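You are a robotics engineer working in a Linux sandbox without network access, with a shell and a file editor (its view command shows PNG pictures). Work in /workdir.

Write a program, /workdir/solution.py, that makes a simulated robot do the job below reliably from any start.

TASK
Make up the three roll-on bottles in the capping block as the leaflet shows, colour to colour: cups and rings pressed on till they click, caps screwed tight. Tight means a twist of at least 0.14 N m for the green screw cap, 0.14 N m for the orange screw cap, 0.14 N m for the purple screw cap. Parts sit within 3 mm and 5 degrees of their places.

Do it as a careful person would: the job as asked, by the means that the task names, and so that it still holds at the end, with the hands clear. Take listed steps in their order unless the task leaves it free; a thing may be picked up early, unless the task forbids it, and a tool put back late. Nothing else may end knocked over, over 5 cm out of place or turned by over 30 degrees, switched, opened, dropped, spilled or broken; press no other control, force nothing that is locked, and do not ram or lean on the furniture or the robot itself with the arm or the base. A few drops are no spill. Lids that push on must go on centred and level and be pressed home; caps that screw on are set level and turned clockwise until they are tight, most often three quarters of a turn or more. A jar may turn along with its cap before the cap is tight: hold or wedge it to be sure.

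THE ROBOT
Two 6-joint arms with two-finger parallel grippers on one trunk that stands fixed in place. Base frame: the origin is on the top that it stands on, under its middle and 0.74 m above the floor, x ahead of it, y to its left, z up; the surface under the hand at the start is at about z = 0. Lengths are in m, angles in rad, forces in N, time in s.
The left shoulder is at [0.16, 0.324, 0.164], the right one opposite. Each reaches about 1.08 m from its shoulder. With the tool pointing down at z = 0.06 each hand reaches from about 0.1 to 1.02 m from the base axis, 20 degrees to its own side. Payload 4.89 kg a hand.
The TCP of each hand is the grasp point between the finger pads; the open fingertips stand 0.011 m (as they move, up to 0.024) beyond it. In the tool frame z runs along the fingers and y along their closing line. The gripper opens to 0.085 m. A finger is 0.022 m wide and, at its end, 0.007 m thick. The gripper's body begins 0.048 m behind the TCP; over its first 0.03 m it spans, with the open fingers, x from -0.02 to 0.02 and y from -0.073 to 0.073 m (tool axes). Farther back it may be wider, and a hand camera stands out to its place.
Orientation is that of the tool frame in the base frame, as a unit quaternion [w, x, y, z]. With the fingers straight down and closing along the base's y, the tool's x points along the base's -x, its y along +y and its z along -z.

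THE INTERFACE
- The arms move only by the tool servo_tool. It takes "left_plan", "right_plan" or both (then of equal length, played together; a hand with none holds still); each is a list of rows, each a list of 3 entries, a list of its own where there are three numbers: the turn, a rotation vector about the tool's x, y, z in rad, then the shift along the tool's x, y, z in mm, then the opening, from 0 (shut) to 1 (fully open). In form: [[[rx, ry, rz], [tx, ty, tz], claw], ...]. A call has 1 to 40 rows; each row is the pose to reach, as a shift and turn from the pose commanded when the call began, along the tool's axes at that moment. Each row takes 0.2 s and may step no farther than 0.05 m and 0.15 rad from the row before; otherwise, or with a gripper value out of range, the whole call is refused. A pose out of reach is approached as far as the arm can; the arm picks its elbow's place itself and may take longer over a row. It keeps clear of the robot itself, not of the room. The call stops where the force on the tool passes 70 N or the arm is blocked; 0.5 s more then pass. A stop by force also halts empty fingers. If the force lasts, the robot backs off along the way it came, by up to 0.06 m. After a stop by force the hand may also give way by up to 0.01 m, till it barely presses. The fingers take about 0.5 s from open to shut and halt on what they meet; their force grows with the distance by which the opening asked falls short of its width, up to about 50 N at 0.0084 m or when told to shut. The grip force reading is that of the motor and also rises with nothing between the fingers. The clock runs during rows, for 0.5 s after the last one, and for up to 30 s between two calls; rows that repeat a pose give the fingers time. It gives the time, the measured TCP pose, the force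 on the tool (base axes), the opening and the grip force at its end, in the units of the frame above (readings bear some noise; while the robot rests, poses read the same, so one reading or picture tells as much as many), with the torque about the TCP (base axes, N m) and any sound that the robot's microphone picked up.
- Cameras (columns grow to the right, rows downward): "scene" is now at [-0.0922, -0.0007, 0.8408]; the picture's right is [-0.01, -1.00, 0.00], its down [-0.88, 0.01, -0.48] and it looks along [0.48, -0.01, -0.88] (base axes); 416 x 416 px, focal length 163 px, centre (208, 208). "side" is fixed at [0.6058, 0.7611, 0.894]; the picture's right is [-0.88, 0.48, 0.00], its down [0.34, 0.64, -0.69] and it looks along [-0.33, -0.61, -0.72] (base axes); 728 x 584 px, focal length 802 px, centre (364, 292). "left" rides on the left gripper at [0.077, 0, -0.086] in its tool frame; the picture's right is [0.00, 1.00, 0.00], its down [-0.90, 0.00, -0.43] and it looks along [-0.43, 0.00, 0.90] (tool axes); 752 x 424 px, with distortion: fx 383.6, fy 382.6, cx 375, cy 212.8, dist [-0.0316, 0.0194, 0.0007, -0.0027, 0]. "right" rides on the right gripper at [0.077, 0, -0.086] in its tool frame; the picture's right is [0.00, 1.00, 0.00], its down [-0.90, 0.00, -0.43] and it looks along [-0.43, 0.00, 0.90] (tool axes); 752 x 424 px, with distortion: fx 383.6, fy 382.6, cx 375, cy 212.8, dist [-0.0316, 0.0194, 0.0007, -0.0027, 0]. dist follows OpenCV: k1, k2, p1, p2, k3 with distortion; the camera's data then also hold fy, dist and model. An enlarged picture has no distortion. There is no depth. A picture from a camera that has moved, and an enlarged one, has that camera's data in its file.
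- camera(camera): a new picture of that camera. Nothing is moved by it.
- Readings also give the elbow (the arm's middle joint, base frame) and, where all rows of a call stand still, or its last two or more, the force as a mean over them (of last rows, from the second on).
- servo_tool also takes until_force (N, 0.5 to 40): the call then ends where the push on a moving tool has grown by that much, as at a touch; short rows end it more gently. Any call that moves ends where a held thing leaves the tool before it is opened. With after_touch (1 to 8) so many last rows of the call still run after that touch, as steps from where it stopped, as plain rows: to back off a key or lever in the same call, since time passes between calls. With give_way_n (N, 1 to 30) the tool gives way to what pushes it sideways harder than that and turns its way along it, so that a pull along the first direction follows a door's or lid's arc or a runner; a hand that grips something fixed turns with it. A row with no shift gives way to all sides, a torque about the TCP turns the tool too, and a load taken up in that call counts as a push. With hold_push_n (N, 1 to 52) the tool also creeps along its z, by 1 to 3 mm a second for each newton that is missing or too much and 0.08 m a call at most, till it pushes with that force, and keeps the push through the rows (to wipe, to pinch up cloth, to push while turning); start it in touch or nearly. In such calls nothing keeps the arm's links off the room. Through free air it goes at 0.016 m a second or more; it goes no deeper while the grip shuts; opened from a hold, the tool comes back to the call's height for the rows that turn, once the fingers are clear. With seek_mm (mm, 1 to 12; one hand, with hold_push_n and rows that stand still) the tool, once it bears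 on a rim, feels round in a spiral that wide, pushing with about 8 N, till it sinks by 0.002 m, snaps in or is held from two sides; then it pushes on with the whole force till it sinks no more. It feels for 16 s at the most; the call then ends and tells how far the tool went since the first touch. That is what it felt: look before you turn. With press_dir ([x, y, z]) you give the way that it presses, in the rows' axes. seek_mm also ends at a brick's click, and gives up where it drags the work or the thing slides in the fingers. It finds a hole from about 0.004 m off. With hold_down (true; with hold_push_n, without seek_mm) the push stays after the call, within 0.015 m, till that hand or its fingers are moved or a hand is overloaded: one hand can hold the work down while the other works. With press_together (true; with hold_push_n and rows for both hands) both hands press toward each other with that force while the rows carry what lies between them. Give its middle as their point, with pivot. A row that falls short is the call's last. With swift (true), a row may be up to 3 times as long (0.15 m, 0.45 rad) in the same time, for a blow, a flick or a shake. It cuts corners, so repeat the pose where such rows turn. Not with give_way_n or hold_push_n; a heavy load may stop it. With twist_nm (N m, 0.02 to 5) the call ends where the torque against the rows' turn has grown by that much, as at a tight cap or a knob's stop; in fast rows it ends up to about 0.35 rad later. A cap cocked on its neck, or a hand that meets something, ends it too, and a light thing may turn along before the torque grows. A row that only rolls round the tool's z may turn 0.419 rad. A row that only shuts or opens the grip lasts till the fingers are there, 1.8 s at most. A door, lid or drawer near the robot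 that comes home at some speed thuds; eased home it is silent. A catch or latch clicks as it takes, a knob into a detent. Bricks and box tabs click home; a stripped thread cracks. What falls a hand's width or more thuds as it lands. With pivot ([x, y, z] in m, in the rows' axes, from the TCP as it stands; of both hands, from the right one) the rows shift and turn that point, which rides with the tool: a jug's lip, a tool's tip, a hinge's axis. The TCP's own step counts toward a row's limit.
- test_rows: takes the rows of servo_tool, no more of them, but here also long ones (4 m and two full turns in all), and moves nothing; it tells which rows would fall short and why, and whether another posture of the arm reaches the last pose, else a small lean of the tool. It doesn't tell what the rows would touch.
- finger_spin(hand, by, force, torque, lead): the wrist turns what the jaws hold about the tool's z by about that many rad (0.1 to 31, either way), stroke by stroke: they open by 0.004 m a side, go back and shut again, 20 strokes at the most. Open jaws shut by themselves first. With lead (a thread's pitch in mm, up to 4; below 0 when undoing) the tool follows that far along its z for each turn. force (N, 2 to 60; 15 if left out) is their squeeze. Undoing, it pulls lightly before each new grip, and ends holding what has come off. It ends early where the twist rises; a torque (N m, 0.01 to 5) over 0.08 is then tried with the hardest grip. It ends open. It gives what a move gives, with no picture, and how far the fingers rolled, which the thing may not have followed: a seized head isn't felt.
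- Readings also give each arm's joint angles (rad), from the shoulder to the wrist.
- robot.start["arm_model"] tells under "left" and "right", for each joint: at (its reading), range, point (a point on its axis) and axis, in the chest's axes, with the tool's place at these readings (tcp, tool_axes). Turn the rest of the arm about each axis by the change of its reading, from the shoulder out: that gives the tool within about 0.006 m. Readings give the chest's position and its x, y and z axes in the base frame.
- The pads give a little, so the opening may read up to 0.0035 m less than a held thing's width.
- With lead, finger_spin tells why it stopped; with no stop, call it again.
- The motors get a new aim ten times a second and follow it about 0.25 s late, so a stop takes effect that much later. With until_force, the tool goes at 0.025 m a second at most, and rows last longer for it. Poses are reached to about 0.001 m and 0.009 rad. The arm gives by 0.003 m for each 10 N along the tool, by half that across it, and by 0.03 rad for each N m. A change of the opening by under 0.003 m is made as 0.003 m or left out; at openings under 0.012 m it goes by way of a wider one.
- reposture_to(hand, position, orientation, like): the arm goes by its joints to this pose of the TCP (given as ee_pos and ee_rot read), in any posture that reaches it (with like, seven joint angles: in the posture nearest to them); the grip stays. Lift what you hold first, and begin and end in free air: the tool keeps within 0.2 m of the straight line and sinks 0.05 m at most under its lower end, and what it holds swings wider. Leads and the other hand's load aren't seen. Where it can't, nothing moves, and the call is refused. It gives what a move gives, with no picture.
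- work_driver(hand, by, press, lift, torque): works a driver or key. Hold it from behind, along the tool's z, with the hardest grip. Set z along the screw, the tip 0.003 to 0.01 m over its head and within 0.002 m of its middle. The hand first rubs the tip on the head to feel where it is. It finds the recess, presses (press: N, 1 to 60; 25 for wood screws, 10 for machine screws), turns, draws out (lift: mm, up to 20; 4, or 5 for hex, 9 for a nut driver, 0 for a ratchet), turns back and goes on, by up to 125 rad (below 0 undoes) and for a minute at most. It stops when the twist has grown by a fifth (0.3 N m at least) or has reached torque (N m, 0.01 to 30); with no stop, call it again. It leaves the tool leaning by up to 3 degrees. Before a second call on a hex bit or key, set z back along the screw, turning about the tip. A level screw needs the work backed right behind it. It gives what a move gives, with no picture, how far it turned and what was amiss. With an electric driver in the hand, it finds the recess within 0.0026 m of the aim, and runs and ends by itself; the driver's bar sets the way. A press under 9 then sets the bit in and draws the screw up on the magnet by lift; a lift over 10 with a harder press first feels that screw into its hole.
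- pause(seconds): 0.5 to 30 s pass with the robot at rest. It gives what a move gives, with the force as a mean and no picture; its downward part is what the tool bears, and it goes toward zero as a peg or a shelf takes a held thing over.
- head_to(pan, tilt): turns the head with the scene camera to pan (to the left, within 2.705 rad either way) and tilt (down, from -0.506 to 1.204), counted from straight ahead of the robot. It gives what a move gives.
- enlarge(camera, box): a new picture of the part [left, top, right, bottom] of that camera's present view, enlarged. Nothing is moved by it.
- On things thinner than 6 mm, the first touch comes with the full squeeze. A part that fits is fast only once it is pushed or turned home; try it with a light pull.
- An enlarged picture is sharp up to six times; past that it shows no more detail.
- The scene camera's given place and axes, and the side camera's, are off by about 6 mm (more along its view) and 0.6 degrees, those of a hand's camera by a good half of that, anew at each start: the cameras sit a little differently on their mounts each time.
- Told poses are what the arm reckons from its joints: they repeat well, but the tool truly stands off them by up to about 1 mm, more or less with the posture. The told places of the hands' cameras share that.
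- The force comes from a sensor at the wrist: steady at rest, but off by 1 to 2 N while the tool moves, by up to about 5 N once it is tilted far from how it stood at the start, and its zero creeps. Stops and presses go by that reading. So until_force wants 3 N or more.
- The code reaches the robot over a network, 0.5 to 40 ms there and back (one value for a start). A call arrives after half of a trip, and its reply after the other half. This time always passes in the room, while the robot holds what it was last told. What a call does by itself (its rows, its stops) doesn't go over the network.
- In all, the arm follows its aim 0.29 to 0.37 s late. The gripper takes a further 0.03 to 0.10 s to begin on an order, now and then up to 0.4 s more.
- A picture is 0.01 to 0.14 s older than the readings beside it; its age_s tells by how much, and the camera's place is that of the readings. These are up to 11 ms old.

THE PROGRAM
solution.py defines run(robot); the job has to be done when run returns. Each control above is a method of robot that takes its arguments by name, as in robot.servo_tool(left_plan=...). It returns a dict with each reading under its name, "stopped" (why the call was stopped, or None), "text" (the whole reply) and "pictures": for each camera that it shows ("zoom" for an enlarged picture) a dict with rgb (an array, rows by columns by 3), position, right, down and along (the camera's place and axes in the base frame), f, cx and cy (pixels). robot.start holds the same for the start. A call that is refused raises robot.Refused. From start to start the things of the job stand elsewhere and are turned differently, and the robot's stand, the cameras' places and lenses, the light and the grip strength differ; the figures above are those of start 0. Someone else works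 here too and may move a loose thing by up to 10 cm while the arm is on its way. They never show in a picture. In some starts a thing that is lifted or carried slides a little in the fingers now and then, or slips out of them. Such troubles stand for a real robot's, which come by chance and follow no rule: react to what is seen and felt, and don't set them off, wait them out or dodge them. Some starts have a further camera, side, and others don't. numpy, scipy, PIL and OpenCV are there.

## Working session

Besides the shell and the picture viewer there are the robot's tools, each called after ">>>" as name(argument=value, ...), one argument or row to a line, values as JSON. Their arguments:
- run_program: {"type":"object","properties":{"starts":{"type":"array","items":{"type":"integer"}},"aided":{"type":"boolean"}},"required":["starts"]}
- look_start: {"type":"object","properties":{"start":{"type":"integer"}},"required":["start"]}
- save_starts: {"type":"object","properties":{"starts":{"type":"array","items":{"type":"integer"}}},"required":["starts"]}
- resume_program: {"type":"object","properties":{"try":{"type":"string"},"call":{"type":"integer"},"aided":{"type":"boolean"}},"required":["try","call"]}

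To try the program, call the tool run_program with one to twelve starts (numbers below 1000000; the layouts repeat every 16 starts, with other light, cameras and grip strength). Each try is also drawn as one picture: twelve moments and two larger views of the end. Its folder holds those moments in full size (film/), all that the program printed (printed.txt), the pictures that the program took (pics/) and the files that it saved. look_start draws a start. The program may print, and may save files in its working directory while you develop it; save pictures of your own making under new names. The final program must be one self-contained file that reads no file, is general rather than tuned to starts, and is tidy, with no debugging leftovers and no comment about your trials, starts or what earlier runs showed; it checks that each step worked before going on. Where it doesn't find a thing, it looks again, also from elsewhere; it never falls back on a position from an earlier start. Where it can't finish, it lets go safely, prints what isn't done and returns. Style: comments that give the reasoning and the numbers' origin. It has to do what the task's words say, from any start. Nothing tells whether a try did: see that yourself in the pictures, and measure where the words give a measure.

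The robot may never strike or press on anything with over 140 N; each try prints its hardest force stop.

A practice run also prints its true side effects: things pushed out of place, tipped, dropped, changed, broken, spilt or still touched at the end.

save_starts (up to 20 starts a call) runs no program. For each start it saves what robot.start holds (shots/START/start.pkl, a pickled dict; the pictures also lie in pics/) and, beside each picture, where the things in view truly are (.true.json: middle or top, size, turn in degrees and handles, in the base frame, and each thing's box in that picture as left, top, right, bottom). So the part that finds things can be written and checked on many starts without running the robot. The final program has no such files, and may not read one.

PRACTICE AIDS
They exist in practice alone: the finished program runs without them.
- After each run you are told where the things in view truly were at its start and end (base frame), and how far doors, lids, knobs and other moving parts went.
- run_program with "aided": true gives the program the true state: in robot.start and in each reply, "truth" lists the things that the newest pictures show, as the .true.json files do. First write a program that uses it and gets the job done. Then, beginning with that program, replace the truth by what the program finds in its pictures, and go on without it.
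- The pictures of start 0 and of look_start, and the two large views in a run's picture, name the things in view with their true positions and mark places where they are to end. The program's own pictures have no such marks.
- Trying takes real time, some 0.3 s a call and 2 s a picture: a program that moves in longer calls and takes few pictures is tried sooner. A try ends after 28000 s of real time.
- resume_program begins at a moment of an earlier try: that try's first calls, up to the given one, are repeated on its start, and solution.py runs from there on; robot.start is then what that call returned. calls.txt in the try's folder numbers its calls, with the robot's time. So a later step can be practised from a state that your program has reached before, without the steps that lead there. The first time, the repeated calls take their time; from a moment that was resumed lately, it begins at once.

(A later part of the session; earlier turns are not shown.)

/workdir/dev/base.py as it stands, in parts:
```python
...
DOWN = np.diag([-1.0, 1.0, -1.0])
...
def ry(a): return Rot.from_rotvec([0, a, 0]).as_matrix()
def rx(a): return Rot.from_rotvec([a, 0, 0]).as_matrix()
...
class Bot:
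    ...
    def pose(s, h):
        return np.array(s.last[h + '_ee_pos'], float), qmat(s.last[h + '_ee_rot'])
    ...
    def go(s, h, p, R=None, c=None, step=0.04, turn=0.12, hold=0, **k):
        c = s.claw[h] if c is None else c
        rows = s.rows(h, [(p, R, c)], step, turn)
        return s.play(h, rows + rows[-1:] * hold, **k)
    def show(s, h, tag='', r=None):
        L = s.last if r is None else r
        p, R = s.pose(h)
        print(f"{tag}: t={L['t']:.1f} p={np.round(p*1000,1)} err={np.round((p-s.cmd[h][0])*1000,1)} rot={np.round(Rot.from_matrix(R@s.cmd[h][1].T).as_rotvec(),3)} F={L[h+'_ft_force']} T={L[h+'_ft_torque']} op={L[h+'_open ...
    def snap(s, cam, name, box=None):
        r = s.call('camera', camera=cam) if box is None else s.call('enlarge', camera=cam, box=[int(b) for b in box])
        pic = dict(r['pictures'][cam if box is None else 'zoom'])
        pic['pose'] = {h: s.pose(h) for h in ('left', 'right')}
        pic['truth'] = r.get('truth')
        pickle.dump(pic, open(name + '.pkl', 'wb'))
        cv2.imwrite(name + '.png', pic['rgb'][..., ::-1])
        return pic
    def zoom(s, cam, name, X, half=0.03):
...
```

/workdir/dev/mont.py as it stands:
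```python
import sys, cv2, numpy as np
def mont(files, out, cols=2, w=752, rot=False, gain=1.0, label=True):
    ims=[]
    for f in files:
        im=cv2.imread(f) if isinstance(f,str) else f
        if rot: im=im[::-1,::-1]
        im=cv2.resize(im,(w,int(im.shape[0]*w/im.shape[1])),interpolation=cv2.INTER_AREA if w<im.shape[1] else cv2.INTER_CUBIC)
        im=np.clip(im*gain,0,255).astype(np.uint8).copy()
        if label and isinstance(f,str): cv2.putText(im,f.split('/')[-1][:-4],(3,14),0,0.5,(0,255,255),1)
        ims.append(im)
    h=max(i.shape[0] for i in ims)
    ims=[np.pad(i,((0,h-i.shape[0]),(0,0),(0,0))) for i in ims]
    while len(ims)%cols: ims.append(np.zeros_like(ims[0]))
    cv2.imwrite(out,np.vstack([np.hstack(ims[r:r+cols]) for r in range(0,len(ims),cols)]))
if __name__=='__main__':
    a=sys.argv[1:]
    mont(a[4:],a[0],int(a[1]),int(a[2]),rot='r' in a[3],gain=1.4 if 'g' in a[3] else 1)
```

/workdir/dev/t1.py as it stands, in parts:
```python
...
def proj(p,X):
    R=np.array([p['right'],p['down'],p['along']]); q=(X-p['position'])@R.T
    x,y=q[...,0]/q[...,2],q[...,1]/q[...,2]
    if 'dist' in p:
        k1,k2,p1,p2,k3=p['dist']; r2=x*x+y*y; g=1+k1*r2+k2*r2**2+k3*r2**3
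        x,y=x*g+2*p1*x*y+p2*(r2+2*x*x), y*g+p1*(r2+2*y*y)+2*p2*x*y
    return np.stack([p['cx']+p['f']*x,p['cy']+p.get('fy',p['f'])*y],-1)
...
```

View /workdir/view/a.png

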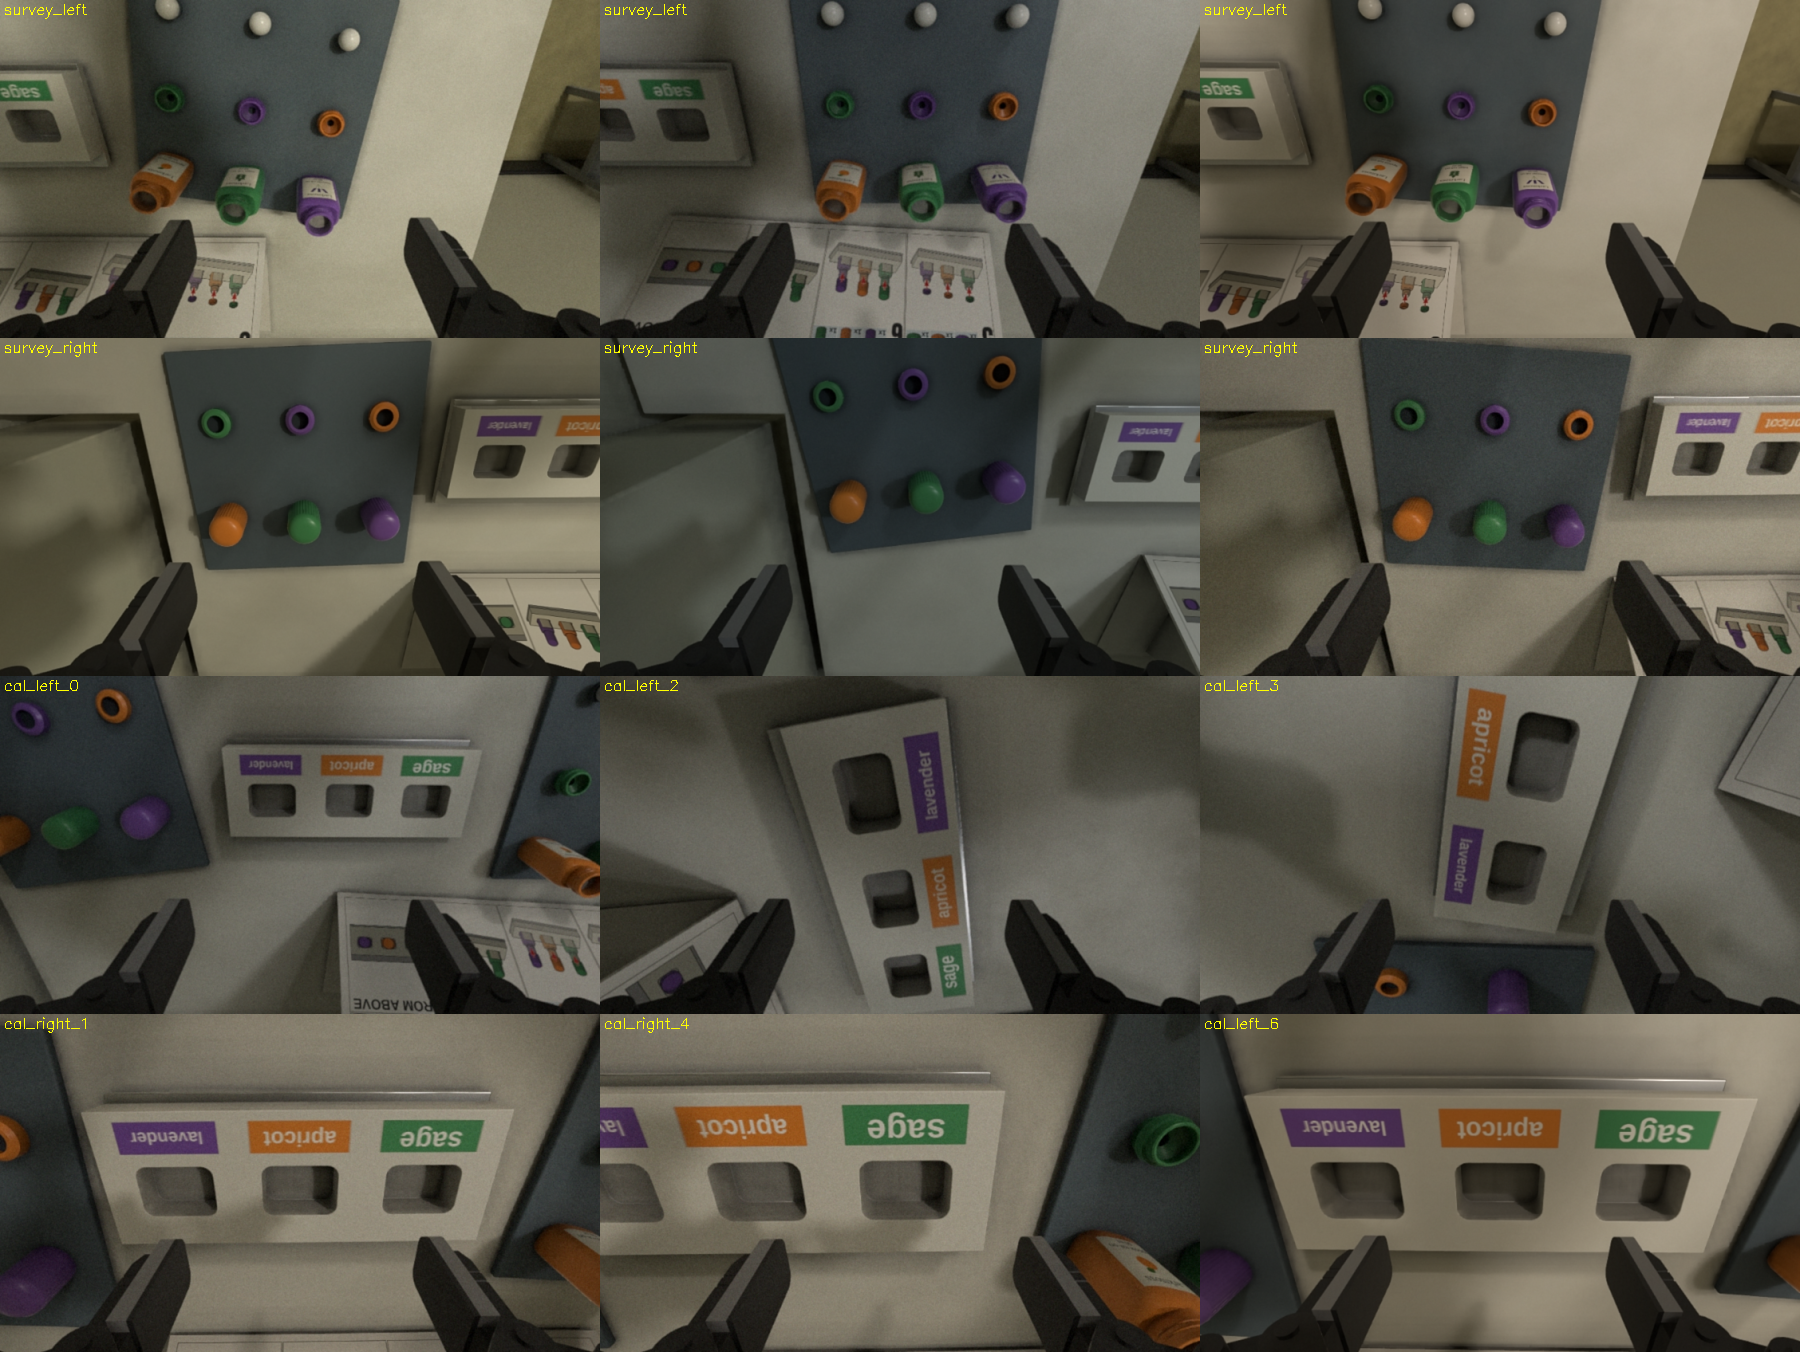

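```bash
cd /workdir; cat > dev/vis0.py <<'EOF'
import numpy as np, cv2
from scipy.spatial.transform import Rotation as Rot
from scipy.optimize import least_squares
MM=1e-3
def turn(v): return Rot.from_rotvec(v).as_matrix()
def rz(a): return turn([0,0,a])
class View:
    def __init__(s,pic,mount=np.zeros(6)):
        s.rgb=pic['rgb'].astype(np.float32); s.pic=pic
        s.told=np.array(pic['position'],float), Rot.from_matrix(np.array([pic['right'],pic['down'],pic['along']]).T).as_matrix()
        s.K=np.array([[pic['f'],0,pic['cx']-.5],[0,pic.get('fy',pic['f']),pic['cy']-.5],[0,0,1]])
        s.dist=np.array(pic.get('dist',np.zeros(5)),float); s.set(mount)
        im=cv2.GaussianBlur(s.rgb,(0,0),1.0)
        px=im[::4,::4].reshape(-1,3); hi=px.max(1); pale=px[(px.min(1)>0.55*hi)&(hi<250)]
        l=pale.sum(1); w=np.median(pale[l>=np.percentile(l,75)],0)
        s.bal=im*(w.mean()/w); s.white=w.mean()
    def set(s,m):
        s.p=s.told[0]+s.told[1]@m[:3]; s.R=s.told[1]@turn(m[3:6])
    def project(s,X):
        q=(np.asarray(X)-s.p)@s.R; x,y=q[...,0]/q[...,2],q[...,1]/q[...,2]
        k1,k2,p1,p2,k3=s.dist; r2=x*x+y*y; g=1+r2*(k1+r2*(k2+r2*k3))
        x,y=x*g+2*p1*x*y+p2*(r2+2*x*x), y*g+p1*(r2+2*y*y)+2*p2*x*y
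        return np.stack([s.K[0,2]+s.K[0,0]*x,s.K[1,2]+s.K[1,1]*y],-1)
    def rays(s,uv):
        n=cv2.undistortPoints(np.asarray(uv,float).reshape(-1,1,2),s.K,s.dist)[:,0]
        return np.c_[n,np.ones(len(n))]@s.R.T
    def on_plane(s,uv,z):
        d=s.rays(uv); return s.p+d*((z-s.p[2])/d[:,2:])
    def tint(s,c):
        r,g,b=np.moveaxis(s.bal,-1,0); top=s.bal.max(-1)+6
        if c=='green': return (g-np.maximum(r,b))/top/0.4
        if c=='purple': return np.minimum(b-g,3*(r-g))/top/0.5
        return np.minimum(r-b,2*(r-g))/top/0.8
def sample(img,uv):
    uv=uv.astype(np.float32); sh=uv.shape[:-1]; uv=uv.reshape(sh[0],-1,2)
    return cv2.remap(img,uv[...,0],uv[...,1],cv2.INTER_LINEAR,borderMode=cv2.BORDER_REPLICATE).reshape(sh+img.shape[2:])
def edges(v,X,T,reach,sig=0.9):
    uv=v.project(X); t=v.project(X+T*1e-4)-uv; t/=np.linalg.norm(t,axis=1,keepdims=True)+1e-12; n=np.c_[t[:,1],-t[:,0]]
    k=np.arange(-2*reach-6,2*reach+7)/2
    P=sample(v.rgb,uv[:,None,None]+k[None,:,None,None]*n[:,None,None]+np.array([-1.5,-.5,.5,1.5])[None,None,:,None]*t[:,None,None]).mean(2)
    from scipy.ndimage import gaussian_filter1d
    G=np.linalg.norm(gaussian_filter1d(P,2*sig,axis=1,order=1),axis=2)*2
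    G=G[:,5:-5]; k=k[5:-5]
    pk=(G[:,1:-1]>=G[:,:-2])&(G[:,1:-1]>G[:,2:])
    sc=G[:,1:-1]*pk*np.exp(-.5*(k[1:-1]/reach)**2)
    i=sc.argmax(1)+1; a=np.arange(len(i)); g0,g1,g2=G[a,i-1],G[a,i],G[a,i+1]
    off=k[i]+.25*(g0-g2)/np.minimum(g0-2*g1+g2,-1e-6)
    H,W=v.rgb.shape[:2]
    ok=(sc.max(1)>0)&(uv[:,0]>5)&(uv[:,0]<W-6)&(uv[:,1]>5)&(uv[:,1]<H-6)
    return uv+np.where(ok,off,0)[:,None]*n,n,g1*ok
def rrect(a,b,r,n=12):
    """outline of a rounded rectangle with half sizes a (x), b (y)"""
    P=[];T=[]
    for k,(sx,sy) in enumerate(((1,1),(-1,1),(-1,-1),(1,-1))):
        if r>0:
            for th in (np.arange(4)+.5)/4*np.pi/2+k*np.pi/2:
                P.append([sx*(a-r)+r*np.cos(th),sy*(b-r)+r*np.sin(th),0]);T.append([-np.sin(th),np.cos(th),0])
    for s in (-1,1):
        for u in np.linspace(-.85,.85,n):
            P+= [[s*a,u*(b-r),0],[u*(a-r),s*b,0]]; T+=[[0,s,0],[-s,0,0]]
    return np.array(P),np.array(T,float)
EOF
cat > dev/t3.py <<'EOF'
import pickle,sys; sys.path.insert(0,'dev')
from vis0 import *
COL=('green','orange','purple')
def model(g):
    # g: label x, half x, half y, pitch, pocket x, half x, half y, r
    P=[];T=[];K=[]
    for j in (1,0,-1):
        p,t=rrect(g[1],g[2],0); P.append(p+[g[0],j*g[3],0.036]);T.append(t);K+=[0]*len(p)
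        p,t=rrect(g[5],g[6],g[7]); P.append(p+[g[4],j*g[3],0.036]);T.append(t);K+=[1]*len(p)
    return np.vstack(P),np.vstack(T),np.array(K)
g0=np.array([-34,10,28,75,0,17.5,24,8])*MM
for s in (0,3,6):
  for h in ('left','right'):
    V=[View(pickle.load(open(f'runs/005_start{s}/cal_{h}_{i}.pkl','rb'))) for i in range(7)]
    obs=[]
    for v in V:
        for j,c in zip((1,0,-1),COL):
            m=cv2.morphologyEx((v.tint(c)>.45).astype(np.uint8),cv2.MORPH_CLOSE,np.ones((5,5)))
            for k in cv2.findContours(m,cv2.RETR_EXTERNAL,cv2.CHAIN_APPROX_NONE)[0]:
                if len(k)<40: continue
                X=v.on_plane(k[:,0],0.036)[:,:2]; (cx,cy),wh,_=cv2.minAreaRect((X*1000).astype(np.float32))
                if abs(max(wh)-56)<6 and abs(min(wh)-20)<4: obs.append((v,j,v.project([cx*MM,cy*MM,0.036])))
    def place(P,x): return P@rz(x[8]).T+[x[6],x[7],0]
    def f(x):
        for v in V: v.set(x)
        return np.r_[np.concatenate([v.project(place(np.array([g0[0],j*g0[3],.036]),x))-uv for v,j,uv in obs]),x[:3]/.004*.5,x[3:6]/.008*.5]
    x=least_squares(f,np.r_[np.zeros(6),.345,-.05,0],x_scale=1e-3).x
    x=np.r_[x,g0[[0,1,2,3,5,6,7]]]
    def G(x): return np.r_[x[9:13],0,x[13:16]]
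    for reach in (6,4,3,2,2):
        for v in V: v.set(x)
        P,T,K=model(G(x)); E=[edges(v,place(P,x),T@rz(x[8]).T,reach) for v in V]
        def f(x):
            P=place(model(G(x))[0],x); r=[]
            for v,(e,n,g) in zip(V,E):
                v.set(x); r.append(((v.project(P)-e)*n).sum(1)*(g>3))
            return np.r_[np.concatenate(r),x[:3]/.004,x[3:6]/.008]
        o=least_squares(f,x,x_scale=1e-3,loss='cauchy',f_scale=.3); x=o.x
    print(s,h,len(obs),'mount',np.round(x[:3]*1000,2),np.round(np.degrees(x[3:6]),2),'block',np.round(x[6:8]*1000,2),np.round(np.degrees(x[8]),2),'geo',np.round(x[9:]*1000,2))
    r=o.fun[:-6].reshape(7,-1); print('     per view med|r|',[round(float(np.median(np.abs(q[q!=0]))),2) for q in r])
EOF
python3 dev/t3.py
```

```text
Traceback (most recent call last):
  File "/workdir/dev/t3.py", line 38, in <module>
    o=least_squares(f,x,x_scale=1e-3,loss='cauchy',f_scale=.3); x=o.x
  File "/workdir/dev/t3.py", line 36, in f
    v.set(x); r.append(((v.project(P)-e)*n).sum(1)*(g>3))
                         ~~~~~~~~~~~~^~
ValueError: operands could not be broadcast together with shapes (288,2) (336,2) 
```

```bash
cd /workdir; cat > dev/t4.py <<'EOF'
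import pickle,sys; sys.path.insert(0,'dev')
from vis0 import *
v=View(pickle.load(open('runs/005_start6/cal_left_6.pkl','rb')))
y,x=np.meshgrid(np.arange(.08,-.18,-.0002),np.arange(.41,.28,-.0002))
im=sample(v.rgb,v.project(np.stack([x,y,0*x+.036],-1)))[...,::-1].astype(np.uint8).copy()
for i in range(0,im.shape[0],50): cv2.putText(im,f'{x[i,0]*1000:.0f}',(0,i+4),0,.4,(0,0,255)); im[i,30::6]=(0,0,255)
for i in range(0,im.shape[1],50): cv2.putText(im,f'{y[0,i]*1000:.0f}',(i-10,12),0,.4,(0,0,255)); im[15::6,i]=(0,0,255)
cv2.imwrite('view/a.png',im)
EOF
python3 dev/t4.py
```

```text
(no output)
```

View /workdir/view/a.png

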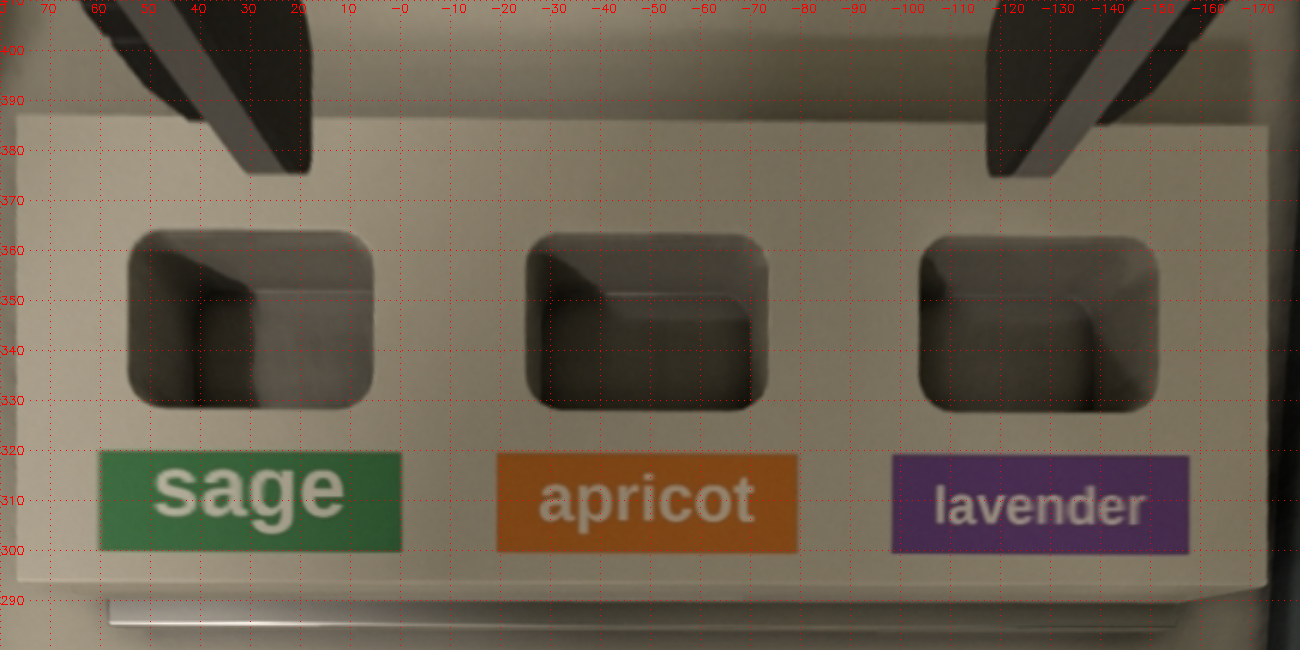

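```bash
cd /workdir; sed -i 's/g0=np.array(\[-34,10,28,75,0,17.5,24,8\])/g0=np.array([-36,10,30,78,0,17.5,24,7])/; s/abs(max(wh)-56)<6/abs(max(wh)-60)<6/' dev/t3.py; time python3 dev/t3.py
```

```text
0 left 17 mount [-0.79  0.28 -1.51] [-0.1   0.19  0.28] block [344.86 -50.73] 0.08 geo [-35.86   9.84  29.61  77.91  17.49  23.93   7.33]
     per view med|r| [0.12, 0.25, 0.17, 0.26, 0.24, 0.15, 0.35]
0 right 17 mount [-2.2  -0.59  3.19] [0.  0.1 0.2] block [345.1  -49.43] 0.19 geo [-35.98   9.89  29.73  78.14  17.61  24.05   7.38]
     per view med|r| [0.1, 0.15, 0.19, 0.26, 0.2, 0.13, 0.32]
3 left 19 mount [-0.36 -1.05  0.52] [-0.09 -0.13 -0.27] block [345.39  -0.52] 0.07 geo [-35.79   9.82  29.62  77.95  17.44  23.88   7.22]
     per view med|r| [0.13, 0.19, 0.21, 0.32, 0.19, 0.22, 0.26]
3 right 19 mount [ 0.54 -2.94 -2.36] [-0.1   0.31 -0.31] block [3.4465e+02 2.5000e-01] 0.01 geo [-35.84   9.85  29.68  78.07  17.53  23.99   7.33]
     per view med|r| [0.11, 0.15, 0.16, 0.22, 0.17, 0.22, 0.23]
6 left 18 mount [-192.87 -116.25 -175.14] [-26.42  16.34 -57.01] block [ 350.13 -106.58] 49.56 geo [-38.22   9.08  32.52  79.55  19.78  21.98   9.27]
     per view med|r| [0.79, 1.2, 0.81, 0.75, 0.76, 0.54, 0.5]
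6 right 17 mount [-1.58 -0.34  7.37] [-0.18  0.36  0.54] block [344.71 -50.08] -0.03 geo [-35.9    9.84  29.65  78.03  17.54  23.99   7.34]
     per view med|r| [0.12, 0.36, 0.16, 0.25, 0.24, 0.17, 0.46]
real	0m26.301s
user	0m45.613s
sys	0m1.106s
```

```bash
cd /workdir; python3 - <<'EOF'
s=open('dev/t3.py').read()
s=s.replace("if abs(max(wh)-60)<6 and abs(min(wh)-20)<4:","if abs(max(wh)-60)<6 and abs(min(wh)-20)<4 and abs(cx-309)<15:")
s+='''
    if 1:
        P=place(model(G(x))[0],x); out=[]
        for v,(e,n,g) in zip(V,E):
            def f1(d):
                v.set(x); return ((v.project((P-[x[6],x[7],0])@rz(d[3]).T+[x[6],x[7],0]+d[:3])-e)*n).sum(1)*(g>3)
            o=least_squares(f1,np.zeros(4),x_scale=1e-3,loss='cauchy',f_scale=.3); q=o.fun
            out.append(f"{np.round(o.x[:3]*1000,2)} {np.median(np.abs(q[q!=0])):.2f}")
        print('     ',*out)
        K0=V[0].K.copy()
        def f2(y):
            for v in V: v.K=K0+[[y[0]*380,0,y[2]*380],[0,y[1]*380,y[3]*380],[0,0,0]]
            return f(y[4:])
        o=least_squares(f2,np.r_[np.zeros(4),x],x_scale=1e-3,loss='cauchy',f_scale=.3); r=o.fun[:-6].reshape(7,-1)
        print('      intr',np.round(o.x[:4]*380,2),np.round(o.x[4:7]*1000,2),[round(float(np.median(np.abs(q[q!=0]))),2) for q in r])
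'''
open('dev/t3.py','w').write(s)
EOF
OMP_NUM_THREADS=1 OPENBLAS_NUM_THREADS=1 python3 dev/t3.py
```

```text
0 left 17 mount [-0.79  0.28 -1.51] [-0.1   0.19  0.28] block [344.86 -50.73] 0.08 geo [-35.86   9.84  29.61  77.91  17.49  23.93   7.33]
     per view med|r| [0.12, 0.25, 0.17, 0.26, 0.24, 0.15, 0.35]
      [-0.05 -0.09  0.15] 0.10 [ 0.09 -0.13  0.05] 0.15 [-0.05 -0.02  0.25] 0.16 [0.03 0.14 0.25] 0.17 [ 0.16  0.11 -0.4 ] 0.15 [-0.03  0.06  0.14] 0.14 [-0.12 -0.14 -0.05] 0.18
      intr [ 0.22 -0.09 -1.    3.48] [-0.86  0.37 -1.75] [0.11, 0.21, 0.18, 0.26, 0.25, 0.14, 0.34]
0 right 17 mount [-2.2  -0.59  3.19] [0.  0.1 0.2] block [345.1  -49.43] 0.19 geo [-35.98   9.89  29.73  78.14  17.61  24.05   7.38]
     per view med|r| [0.1, 0.15, 0.19, 0.26, 0.2, 0.13, 0.32]
      [-0.04 -0.08  0.07] 0.09 [-0.01  0.03  0.08] 0.13 [-0.   -0.01  0.27] 0.14 [0.07 0.05 0.28] 0.20 [ 0.05 -0.01 -0.11] 0.13 [ 0.05  0.05 -0.08] 0.10 [-0.12 -0.06 -0.1 ] 0.14
      intr [ 0.36 -0.07  0.58  2.02] [-2.2  -0.55  3.14] [0.12, 0.14, 0.2, 0.23, 0.2, 0.12, 0.3]
3 left 19 mount [-0.36 -1.05  0.52] [-0.09 -0.13 -0.27] block [345.39  -0.52] 0.07 geo [-35.79   9.82  29.62  77.95  17.44  23.88   7.22]
     per view med|r| [0.13, 0.19, 0.21, 0.32, 0.19, 0.22, 0.26]
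      [ 0.07 -0.1   0.1 ] 0.11 [-0.04  0.2   0.19] 0.12 [ 0.02 -0.07 -0.19] 0.21 [-0.21 -0.08 -0.24] 0.21 [ 0.1   0.07 -0.14] 0.17 [-0.14 -0.02  0.49] 0.12 [-0.07 -0.11 -0.06] 0.19
      intr [-0.28 -1.26 -1.66  0.28] [-0.44 -1.09  0.55] [0.13, 0.16, 0.18, 0.25, 0.17, 0.19, 0.29]
3 right 19 mount [ 0.54 -2.94 -2.36] [-0.1   0.31 -0.31] block [3.4465e+02 2.5000e-01] 0.01 geo [-35.84   9.85  29.68  78.07  17.53  23.99   7.33]
     per view med|r| [0.11, 0.15, 0.16, 0.22, 0.17, 0.22, 0.23]
      [ 0.07  0.02 -0.24] 0.09 [ 0.01 -0.03  0.15] 0.11 [ 0.02 -0.03  0.01] 0.17 [-0.08 -0.04 -0.19] 0.21 [ 0.03  0.05 -0.24] 0.17 [ 0.    0.11 -0.29] 0.10 [0.01 0.07 0.18] 0.20
      intr [-0.29 -0.85  0.03 -0.5 ] [ 0.58 -2.98 -2.12] [0.11, 0.16, 0.13, 0.2, 0.15, 0.21, 0.22]
6 left 17 mount [0.78 0.32 1.78] [ 0.16 -0.39 -0.29] block [345.66 -50.  ] 0.01 geo [-35.91   9.86  29.65  78.06  17.55  24.     7.37]
     per view med|r| [0.14, 0.17, 0.15, 0.21, 0.23, 0.16, 0.45]
      [ 0.09 -0.09 -0.17] 0.10 [-0.03  0.06  0.05] 0.14 [-0.02 -0.01  0.07] 0.14 [-0.01  0.11  0.17] 0.19 [ 0.13 -0.18 -0.21] 0.12 [ 0.04 -0.1   0.06] 0.13 [-0.09  0.36 -0.14] 0.13
      intr [-1.05 -1.71 -0.61  0.19] [0.67 0.2  2.27] [0.11, 0.13, 0.12, 0.2, 0.26, 0.18, 0.4]
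6 right 17 mount [-1.58 -0.34  7.37] [-0.18  0.36  0.54] block [344.71 -50.08] -0.03 geo [-35.9    9.84  29.65  78.03  17.54  23.99   7.34]
     per view med|r| [0.12, 0.36, 0.16, 0.25, 0.24, 0.17, 0.46]
      [ 0.04 -0.01 -0.01] 0.12 [ 0.24 -0.01  0.06] 0.13 [-0.   -0.17 -0.01] 0.12 [-0.09 -0.04  0.01] 0.17 [ 0.14 -0.01 -0.21] 0.19 [ 0.12  0.08 -0.21] 0.17 [-0.18  0.24  0.03] 0.16
      intr [-0.53 -0.79 -0.52  2.41] [-1.62 -0.31  7.54] [0.1, 0.32, 0.17, 0.22, 0.21, 0.19, 0.4]
```

```bash
cd /workdir
cat > dev/e4.py <<'EOF'
import builtins
LOG = open('log.txt', 'w')
def print(*a): builtins.print(*a, file=LOG, flush=True)
def run(robot):
    b = Bot(robot)
    TT = robot.start['truth']
    T = {t['name']: t for t in TT}
    b.go('left', [0.32, 0.27, 0.28], DOWN, hold=1); b.snap('left', 'survey_left')
    for t in TT:
        if 'ball' in t['name'] or 'bottle' in t['name']:
            c = np.array(t['centre']); out = []
            u = c[:2] - [0.06, 0.42]; az = np.arctan2(u[1], u[0])
            for yaw, lean in ((0, 0), (az + 1.57, 0), (az, 0.25), (az, 0.5)) if 'roller' in t['name'] else ((0, 0),):
                R = rz(yaw) @ ry(lean) @ DOWN
                p0, R0 = b.cmd['left']
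                plan = [[Rot.from_matrix(R0.T @ R).as_rotvec().tolist(), (R0.T @ (p - p0) * 1000).tolist(), 0.5] for p in (c + [0, 0, 0.12], c + [0, 0, 0.02])]
                try: out.append(robot.test_rows(left_plan=plan)['text'][:400])
                except robot.Refused as e: out.append('REF ' + str(e))
            print(t['name'], c, round(float(np.linalg.norm(u)), 3), *out)
    b.go('right', [0.34, -0.03, 0.25], DOWN, hold=1); b.snap('right', 'block')
    b.go('right', [0.34, -0.28, 0.25], DOWN, hold=1); b.snap('right', 'survey_right')
    R = rz(-np.pi / 2) @ ry(-1.0) @ DOWN
    b.go('right', [0.40, -0.30, 0.2], R, 0.05)
    b.go('right', [0.40, -0.46, 0.2], R, hold=1); b.show('right', 'pre')
    b.go('right', [0.40, -0.62, 0.2], R, step=0.004, until_force=3); b.show('right', 'wall')
    print('WALL', b.pose('right')[0][1] - 0.0245 * np.sin(1) - 0.011 * np.cos(1) + 0.002)
    b.go('right', [0.40, -0.30, 0.2], R)
    b.go('right', [0.34, -0.1, 0.25], DOWN, 0.65)
    if abs(T['purple screw cap']['centre'][1] + 0.242) < 0.0005:
        R = rz(-np.pi / 2) @ ry(-1.0) @ DOWN
        b.go('left', [0.33, 0.11, 0.25], R); b.go('left', [0.33, 0.11, 0.17], R)
        c = T['purple screw cap']['centre']; nm = 'cap'; z = 0.055
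        b.go('right', [c[0], c[1], 0.12], DOWN, 0.65, hold=1)
        b.snap('right', nm + '_over')
        b.zoom('right', nm + '_overz', c, 0.04)
        b.go('right', [c[0], c[1], z], DOWN, step=0.02, hold=1)
        b.snap('right', nm + '_at')
        b.go('right', [c[0], c[1], z], DOWN, 33 / 85, hold=3); b.show('right', 'grip')
        b.go('right', [c[0], c[1], 0.2], DOWN)
        b.go('right', [0.33, -0.05, 0.2], DOWN, hold=1)
        b.snap('right', nm + '_held')
        b.go('right', [0.33, -0.05, 0.175], rz(np.pi / 2) @ DOWN, hold=1); b.show('right', 'show')
        b.zoom('left', nm + '_side', [0.33, -0.05, 0.15], 0.03)
        b.go('right', [0.33, -0.05, 0.2], DOWN)
        b.go('right', [0.33, -0.05, 0.175], rx(0.7) @ DOWN, hold=1); b.show('right', 'show')
        b.zoom('left', nm + '_under', b.pose('right')[0] + b.pose('right')[1][:, 2] * 0.035, 0.035)
        b.go('right', [0.33, -0.05, 0.2], DOWN)
        b.go('right', [c[0], c[1], 0.2], DOWN)
        b.go('right', [c[0], c[1], z + 0.001], DOWN)
        b.go('right', [c[0], c[1], z + 0.001], DOWN, 0.65, hold=2)
        b.go('right', [c[0], c[1], 0.15], DOWN)
EOF
cat dev/base.py dev/e4.py > solution.py
```

```text
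(no output)
```

>>> run_program(
  starts=[0,10,1,3],
  aided=true,
)

```text
start 0: the program ran to its end; ended at 53 s after 50 calls; force stops 0; side effects: none; picture: runs/006_start0/film.png
truly, at the start (base frame, m): green roll-on bottle middle [0.419, 0.235, 0.048], turned -92.0 degrees; roller ball middle [0.266, 0.348, 0.022], turned 170.0 degrees; orange roll-on bottle middle [0.405, 0.152, 0.048], turned -111.0 degrees; roller ball middle [0.252, 0.264, 0.022], turned 170.0 degrees; purple roll-on bottle middle [0.434, 0.319, 0.048], turned -96.0 degrees; roller ball middle [0.237, 0.181, 0.022], turned 170.0 degrees; green ball cup middle [0.321, 0.166, 0.018], turned -100.0 degrees; green snap ring middle [0.309, -0.415, 0.014], turned -88.0 degrees; green screw cap middle [0.416, -0.327, 0.03], turned -88.0 degrees; orange ball cup middle [0.35, 0.334, 0.018], turned -100.0 degrees; orange snap ring middle [0.303, -0.245, 0.014], turned -88.0 degrees; orange screw cap middle [0.418, -0.412, 0.03], turned -88.0 degrees; purple ball cup middle [0.336, 0.25, 0.018], turned -100.0 degrees; purple snap ring middle [0.306, -0.33, 0.014], turned -88.0 degrees; purple screw cap middle [0.413, -0.242, 0.03], turned -88.0 degrees; leaflet middle [0.607, 0.042, 0.133], turned -91.0 degrees
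truly, at the end (base frame, m): green roll-on bottle middle [0.419, 0.235, 0.048], turned -92.0 degrees; roller ball middle [0.266, 0.348, 0.022], turned 170.0 degrees; orange roll-on bottle middle [0.405, 0.152, 0.048], turned -111.0 degrees; roller ball middle [0.252, 0.264, 0.022], turned 170.0 degrees; purple roll-on bottle middle [0.434, 0.319, 0.048], turned -96.0 degrees; roller ball middle [0.237, 0.181, 0.022], turned 170.0 degrees; green ball cup middle [0.321, 0.166, 0.018], turned -100.0 degrees; green snap ring middle [0.309, -0.415, 0.014], turned -88.0 degrees; green screw cap middle [0.416, -0.327, 0.03], turned -88.0 degrees; orange ball cup middle [0.35, 0.334, 0.018], turned -100.0 degrees; orange snap ring middle [0.303, -0.245, 0.014], turned -88.0 degrees; orange screw cap middle [0.418, -0.412, 0.03], turned -88.0 degrees; purple ball cup middle [0.336, 0.25, 0.018], turned -100.0 degrees; purple snap ring middle [0.306, -0.33, 0.014], turned -88.0 degrees; purple screw cap middle [0.414, -0.242, 0.03], turned -88.0 degrees; parts board middle [0.366, -0.328, 0.004], turned -88.0 degrees

start 10: the program ran to its end; ended at 25 s after 29 calls; force stops 0; side effects: none; picture: runs/006_start10/film.png
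truly, at the start (base frame, m): green roll-on bottle middle [0.442, 0.172, 0.048], turned -85.0 degrees; roller ball middle [0.277, 0.266, 0.022], turned 177.0 degrees; orange roll-on bottle middle [0.438, 0.087, 0.048], turned -104.0 degrees; roller ball middle [0.273, 0.181, 0.022], turned 177.0 degrees; purple roll-on bottle middle [0.447, 0.257, 0.048], turned -89.0 degrees; roller ball middle [0.268, 0.096, 0.022], turned 177.0 degrees; green ball cup middle [0.353, 0.092, 0.018], turned -93.0 degrees; green snap ring middle [0.28, -0.468, 0.014], turned -87.0 degrees; green screw cap middle [0.385, -0.377, 0.03], turned -87.0 degrees; orange ball cup middle [0.362, 0.261, 0.018], turned -93.0 degrees; orange snap ring middle [0.27, -0.299, 0.014], turned -87.0 degrees; orange screw cap middle [0.39, -0.462, 0.03], turned -87.0 degrees; purple ball cup middle [0.357, 0.176, 0.018], turned -93.0 degrees; purple snap ring middle [0.275, -0.383, 0.014], turned -87.0 degrees; purple screw cap middle [0.38, -0.293, 0.03], turned -87.0 degrees; leaflet middle [0.609, 0.004, 0.133], turned -88.0 degrees
truly, at the end (base frame, m): green roll-on bottle middle [0.442, 0.172, 0.048], turned -85.0 degrees; roller ball middle [0.277, 0.266, 0.022], turned 177.0 degrees; orange roll-on bottle middle [0.438, 0.087, 0.048], turned -104.0 degrees; roller ball middle [0.273, 0.181, 0.022], turned 177.0 degrees; purple roll-on bottle middle [0.447, 0.257, 0.048], turned -89.0 degrees; roller ball middle [0.268, 0.096, 0.022], turned 177.0 degrees; green ball cup middle [0.353, 0.092, 0.018], turned -93.0 degrees; green snap ring middle [0.28, -0.468, 0.014], turned -87.0 degrees; green screw cap middle [0.385, -0.377, 0.03], turned -87.0 degrees; orange ball cup middle [0.362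, 0.261, 0.018], turned -93.0 degrees; orange snap ring middle [0.27, -0.299, 0.014], turned -87.0 degrees; orange screw cap middle [0.39, -0.462, 0.03], turned -87.0 degrees; purple ball cup middle [0.357, 0.176, 0.018], turned -93.0 degrees; purple snap ring middle [0.275, -0.383, 0.014], turned -87.0 degrees; purple screw cap middle [0.38, -0.293, 0.03], turned -87.0 degrees; capping block middle [0.345, -0.1, 0.018], turned -90.0 degrees

start 1: the program ran to its end; ended at 22 s after 29 calls; force stops 0; side effects: none; picture: runs/006_start1/film.png
truly, at the start (base frame, m): green roll-on bottle middle [0.391, 0.284, 0.048], turned -69.0 degrees; roller ball middle [0.206, 0.328, 0.022], turned -167.0 degrees; orange roll-on bottle middle [0.41, 0.201, 0.048], turned -88.0 degrees; roller ball middle [0.226, 0.245, 0.022], turned -167.0 degrees; purple roll-on bottle middle [0.372, 0.367, 0.048], turned -73.0 degrees; roller ball middle [0.245, 0.163, 0.022], turned -167.0 degrees; green ball cup middle [0.327, 0.182, 0.018], turned -77.0 degrees; green snap ring middle [0.302, -0.433, 0.014], turned -89.0 degrees; green screw cap middle [0.411, -0.347, 0.03], turned -89.0 degrees; orange ball cup middle [0.289, 0.347, 0.018], turned -77.0 degrees; orange snap ring middle [0.3, -0.263, 0.014], turned -89.0 degrees; orange screw cap middle [0.412, -0.432, 0.03], turned -89.0 degrees; purple ball cup middle [0.308, 0.265, 0.018], turned -77.0 degrees; purple snap ring middle [0.301, -0.348, 0.014], turned -89.0 degrees; purple screw cap middle [0.41, -0.262, 0.03], turned -89.0 degrees; leaflet middle [0.605, 0.095, 0.133], turned -93.0 degrees
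truly, at the end (base frame, m): green roll-on bottle middle [0.391, 0.284, 0.048], turned -69.0 degrees; roller ball middle [0.206, 0.328, 0.022], turned -167.0 degrees; orange roll-on bottle middle [0.41, 0.201, 0.048], turned -88.0 degrees; roller ball middle [0.226, 0.245, 0.022], turned -167.0 degrees; purple roll-on bottle middle [0.372, 0.367, 0.048], turned -73.0 degrees; roller ball middle [0.245, 0.163, 0.022], turned -167.0 degrees; green ball cup middle [0.327, 0.182, 0.018], turned -77.0 degrees; green snap ring middle [0.302, -0.433, 0.014], turned -89.0 degrees; green screw cap middle [0.411, -0.347, 0.03], turned -89.0 degrees; orange ball cup middle [0.289, 0.347, 0.018], turned -77.0 degrees; orange snap ring middle [0.3, -0.263, 0.014], turned -89.0 degrees; orange screw cap middle [0.412, -0.432, 0.03], turned -89.0 degrees; purple ball cup middle [0.308, 0.265, 0.018], turned -77.0 degrees; purple snap ring middle [0.301, -0.348, 0.014], turned -89.0 degrees; purple screw cap middle [0.41, -0.262, 0.03], turned -89.0 degrees; capping block middle [0.345, -0.05, 0.018], turned -90.0 degrees

start 3: the program ran to its end; ended at 19 s after 29 calls; force stops 0; side effects: none; picture: runs/006_start3/film.png
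truly, at the start (base frame, m): green roll-on bottle middle [0.413, 0.321, 0.048], turned -82.0 degrees; roller ball middle [0.244, 0.407, 0.022], turned 180.0 degrees; orange roll-on bottle middle [0.413, 0.236, 0.048], turned -101.0 degrees; roller ball middle [0.243, 0.322, 0.022], turned 180.0 degrees; purple roll-on bottle middle [0.414, 0.406, 0.048], turned -86.0 degrees; roller ball middle [0.243, 0.237, 0.022], turned 180.0 degrees; green ball cup middle [0.328, 0.237, 0.018], turned -90.0 degrees; green snap ring middle [0.28, -0.398, 0.014], turned -82.0 degrees; green screw cap middle [0.378, -0.299, 0.03], turned -82.0 degrees; orange ball cup middle [0.329, 0.407, 0.018], turned -90.0 degrees; orange snap ring middle [0.257, -0.23, 0.014], turned -82.0 degrees; orange screw cap middle [0.389, -0.383, 0.03], turned -82.0 degrees; purple ball cup middle [0.328, 0.322, 0.018], turned -90.0 degrees; purple snap ring middle [0.269, -0.314, 0.014], turned -82.0 degrees; purple screw cap middle [0.366, -0.215, 0.03], turned -82.0 degrees; leaflet middle [0.586, 0.202, 0.133], turned -94.0 degrees
truly, at the end (base frame, m): green roll-on bottle middle [0.413, 0.321, 0.048], turned -82.0 degrees; roller ball middle [0.244, 0.407, 0.022], turned 180.0 degrees; orange roll-on bottle middle [0.413, 0.236, 0.048], turned -101.0 degrees; roller ball middle [0.243, 0.322, 0.022], turned 180.0 degrees; purple roll-on bottle middle [0.414, 0.406, 0.048], turned -86.0 degrees; roller ball middle [0.243, 0.237, 0.022], turned 180.0 degrees; green ball cup middle [0.328, 0.237, 0.018], turned -90.0 degrees; green snap ring middle [0.28, -0.398, 0.014], turned -82.0 degrees; green screw cap middle [0.378, -0.299, 0.03], turned -82.0 degrees; orange ball cup middle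 [0.329, 0.407, 0.018], turned -90.0 degrees; orange snap ring middle [0.257, -0.23, 0.014], turned -82.0 degrees; orange screw cap middle [0.389, -0.383, 0.03], turned -82.0 degrees; purple ball cup middle [0.328, 0.322, 0.018], turned -90.0 degrees; purple snap ring middle [0.269, -0.314, 0.014], turned -82.0 degrees; purple screw cap middle [0.366, -0.215, 0.03], turned -82.0 degrees; capping block middle [0.345, 0.0, 0.018], turned -90.0 degrees
```

```bash
cd /workdir/runs; grep -h WALL 006_*/log.txt; grep -h "^wall" 006_*/log.txt | cut -c1-150; cat 006_start1/log.txt | grep -v "^pre\|^wall\|^WALL" | cut -c1-900; grep "roller" -A3 006_start3/log.txt | cut -c1-500 | head -12;  python3 ../dev/mont.py ../view/a.png 2 752 g 006_start0/cap_side.png 006_start0/cap_under.png 006_start10/survey_right.png 006_start0/cap_held.png
```

```text
WALL -0.5279593644923429
WALL -0.5280593644923429
WALL -0.577859364492343
WALL -0.477859364492343
wall: t=16.1 p=[ 399.8 -503.4  200.2] err=[0. 0. 0.] rot=[0. 0. 0.] F=[-2.2, 1.3, 0.4] T=[0.02, -0.22, 0.24] op=0.0037 g=0.0 stop=stopped in row 13 (r
wall: t=16.4 p=[ 399.4 -503.5  200.3] err=[0. 0. 0.] rot=[0. 0. 0.] F=[0.3, 0.9, 0.5] T=[-0.07, -0.01, 0.01] op=0.0043 g=0.1 stop=stopped in row 13 (r
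wall: t=18.6 p=[ 400.4 -553.3  199.8] err=[0. 0. 0.] rot=[0. 0. 0.] F=[-1.6, 2.0, 0.9] T=[-0.01, -0.08, 0.25] op=0.0039 g=0.0 stop=stopped in row 26 (
wall: t=13.9 p=[ 399.6 -453.3  199.9] err=[0. 0. 0.] rot=[0. 0. 0.] F=[2.8, 4.0, 0.0] T=[-0.28, 0.13, -0.12] op=0.004 g=0.6 stop=stopped in row 2 (rig
green roll-on bottle [0.391 0.284 0.048] 0.358 every row is in reach
roller ball [0.206 0.328 0.022] 0.173 left hand would fall short: row 1, 2 (row 1: the arm would meet the robot's body; short by 0.016 m and 0.0 rad; no clear posture reaches the last pose from here; it does with the tool turned by [0.0, 0.524, 0.0] rad about the base axes) left hand would fall short: row 1, 2 (row 1: the arm would meet the robot's body; short by 0.013 m and 0.07 rad; no clear posture reaches the last pose from here; it does with the tool turned by [0.14, 0.227, 0.0] rad about the base axes) every row is in reach every row is in reach
orange roll-on bottle [0.41  0.201 0.048] 0.413 every row is in reach
roller ball [0.226 0.245 0.022] 0.241 every row is in reach every row is in reach every row is in reach every row is in reach
purple roll-on bottle [0.372 0.367 0.048] 0.316 every row is in reach
roller ball [0.245 0.163 0.022] 0.317 every row is in reach every row is in reach every row is in reach every row is in reach
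green ball cup [0.327 0.182 0.018] 0.358 every row is in reach
orange ball cup [0.289 0.347 0.018] 0.24 every row is in reach
purple ball cup [0.308 0.265 0.018] 0.292 every row is in reach
roller ball [0.244 0.407 0.022] 0.184 left hand would fall short: row 1, 2 (row 1: the arm would meet the robot's body; short by 0.013 m and 0.0 rad; no clear posture reaches the last pose from here; it does with the tool turned by [-0.192, 0.192, 0.0] rad about the base axes) left hand would fall short: row 1, 2 (row 1: the arm would meet the robot's body; short by 0.013 m and 0.087 rad; no clear posture reaches the last pose from here; it does with the tool turned by [-0.175, 0.192, 0.0] rad a
orange roll-on bottle [0.413 0.236 0.048] 0.398 every row is in reach
roller ball [0.243 0.322 0.022] 0.208 left hand would fall short: row 2 (row 2: the arm would meet the robot's body; short by 0.088 m and 0.0 rad; no clear posture reaches the last pose from here; it does with the tool turned by [0.0, 0.262, 0.0] rad about the base axes) left hand would fall short: row 2 (row 2: the arm would meet the robot's body; short by 0.025 m and 0.0 rad; no clear posture reaches the last pose from here; it does with the tool turned by [-0.07, 0.244, 0.0] rad about the bas
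purple roll-on bottle [0.414 0.406 0.048] 0.354 every row is in reach
roller ball [0.243 0.237 0.022] 0.259 every row is in reach every row is in reach every row is in reach every row is in reach
green ball cup [0.328 0.237 0.018] 0.325 every row is in reach
orange ball cup [0.329 0.407 0.018] 0.269 every row is in reach
purple ball cup [0.328 0.322 0.018] 0.285 every row is in reach
```

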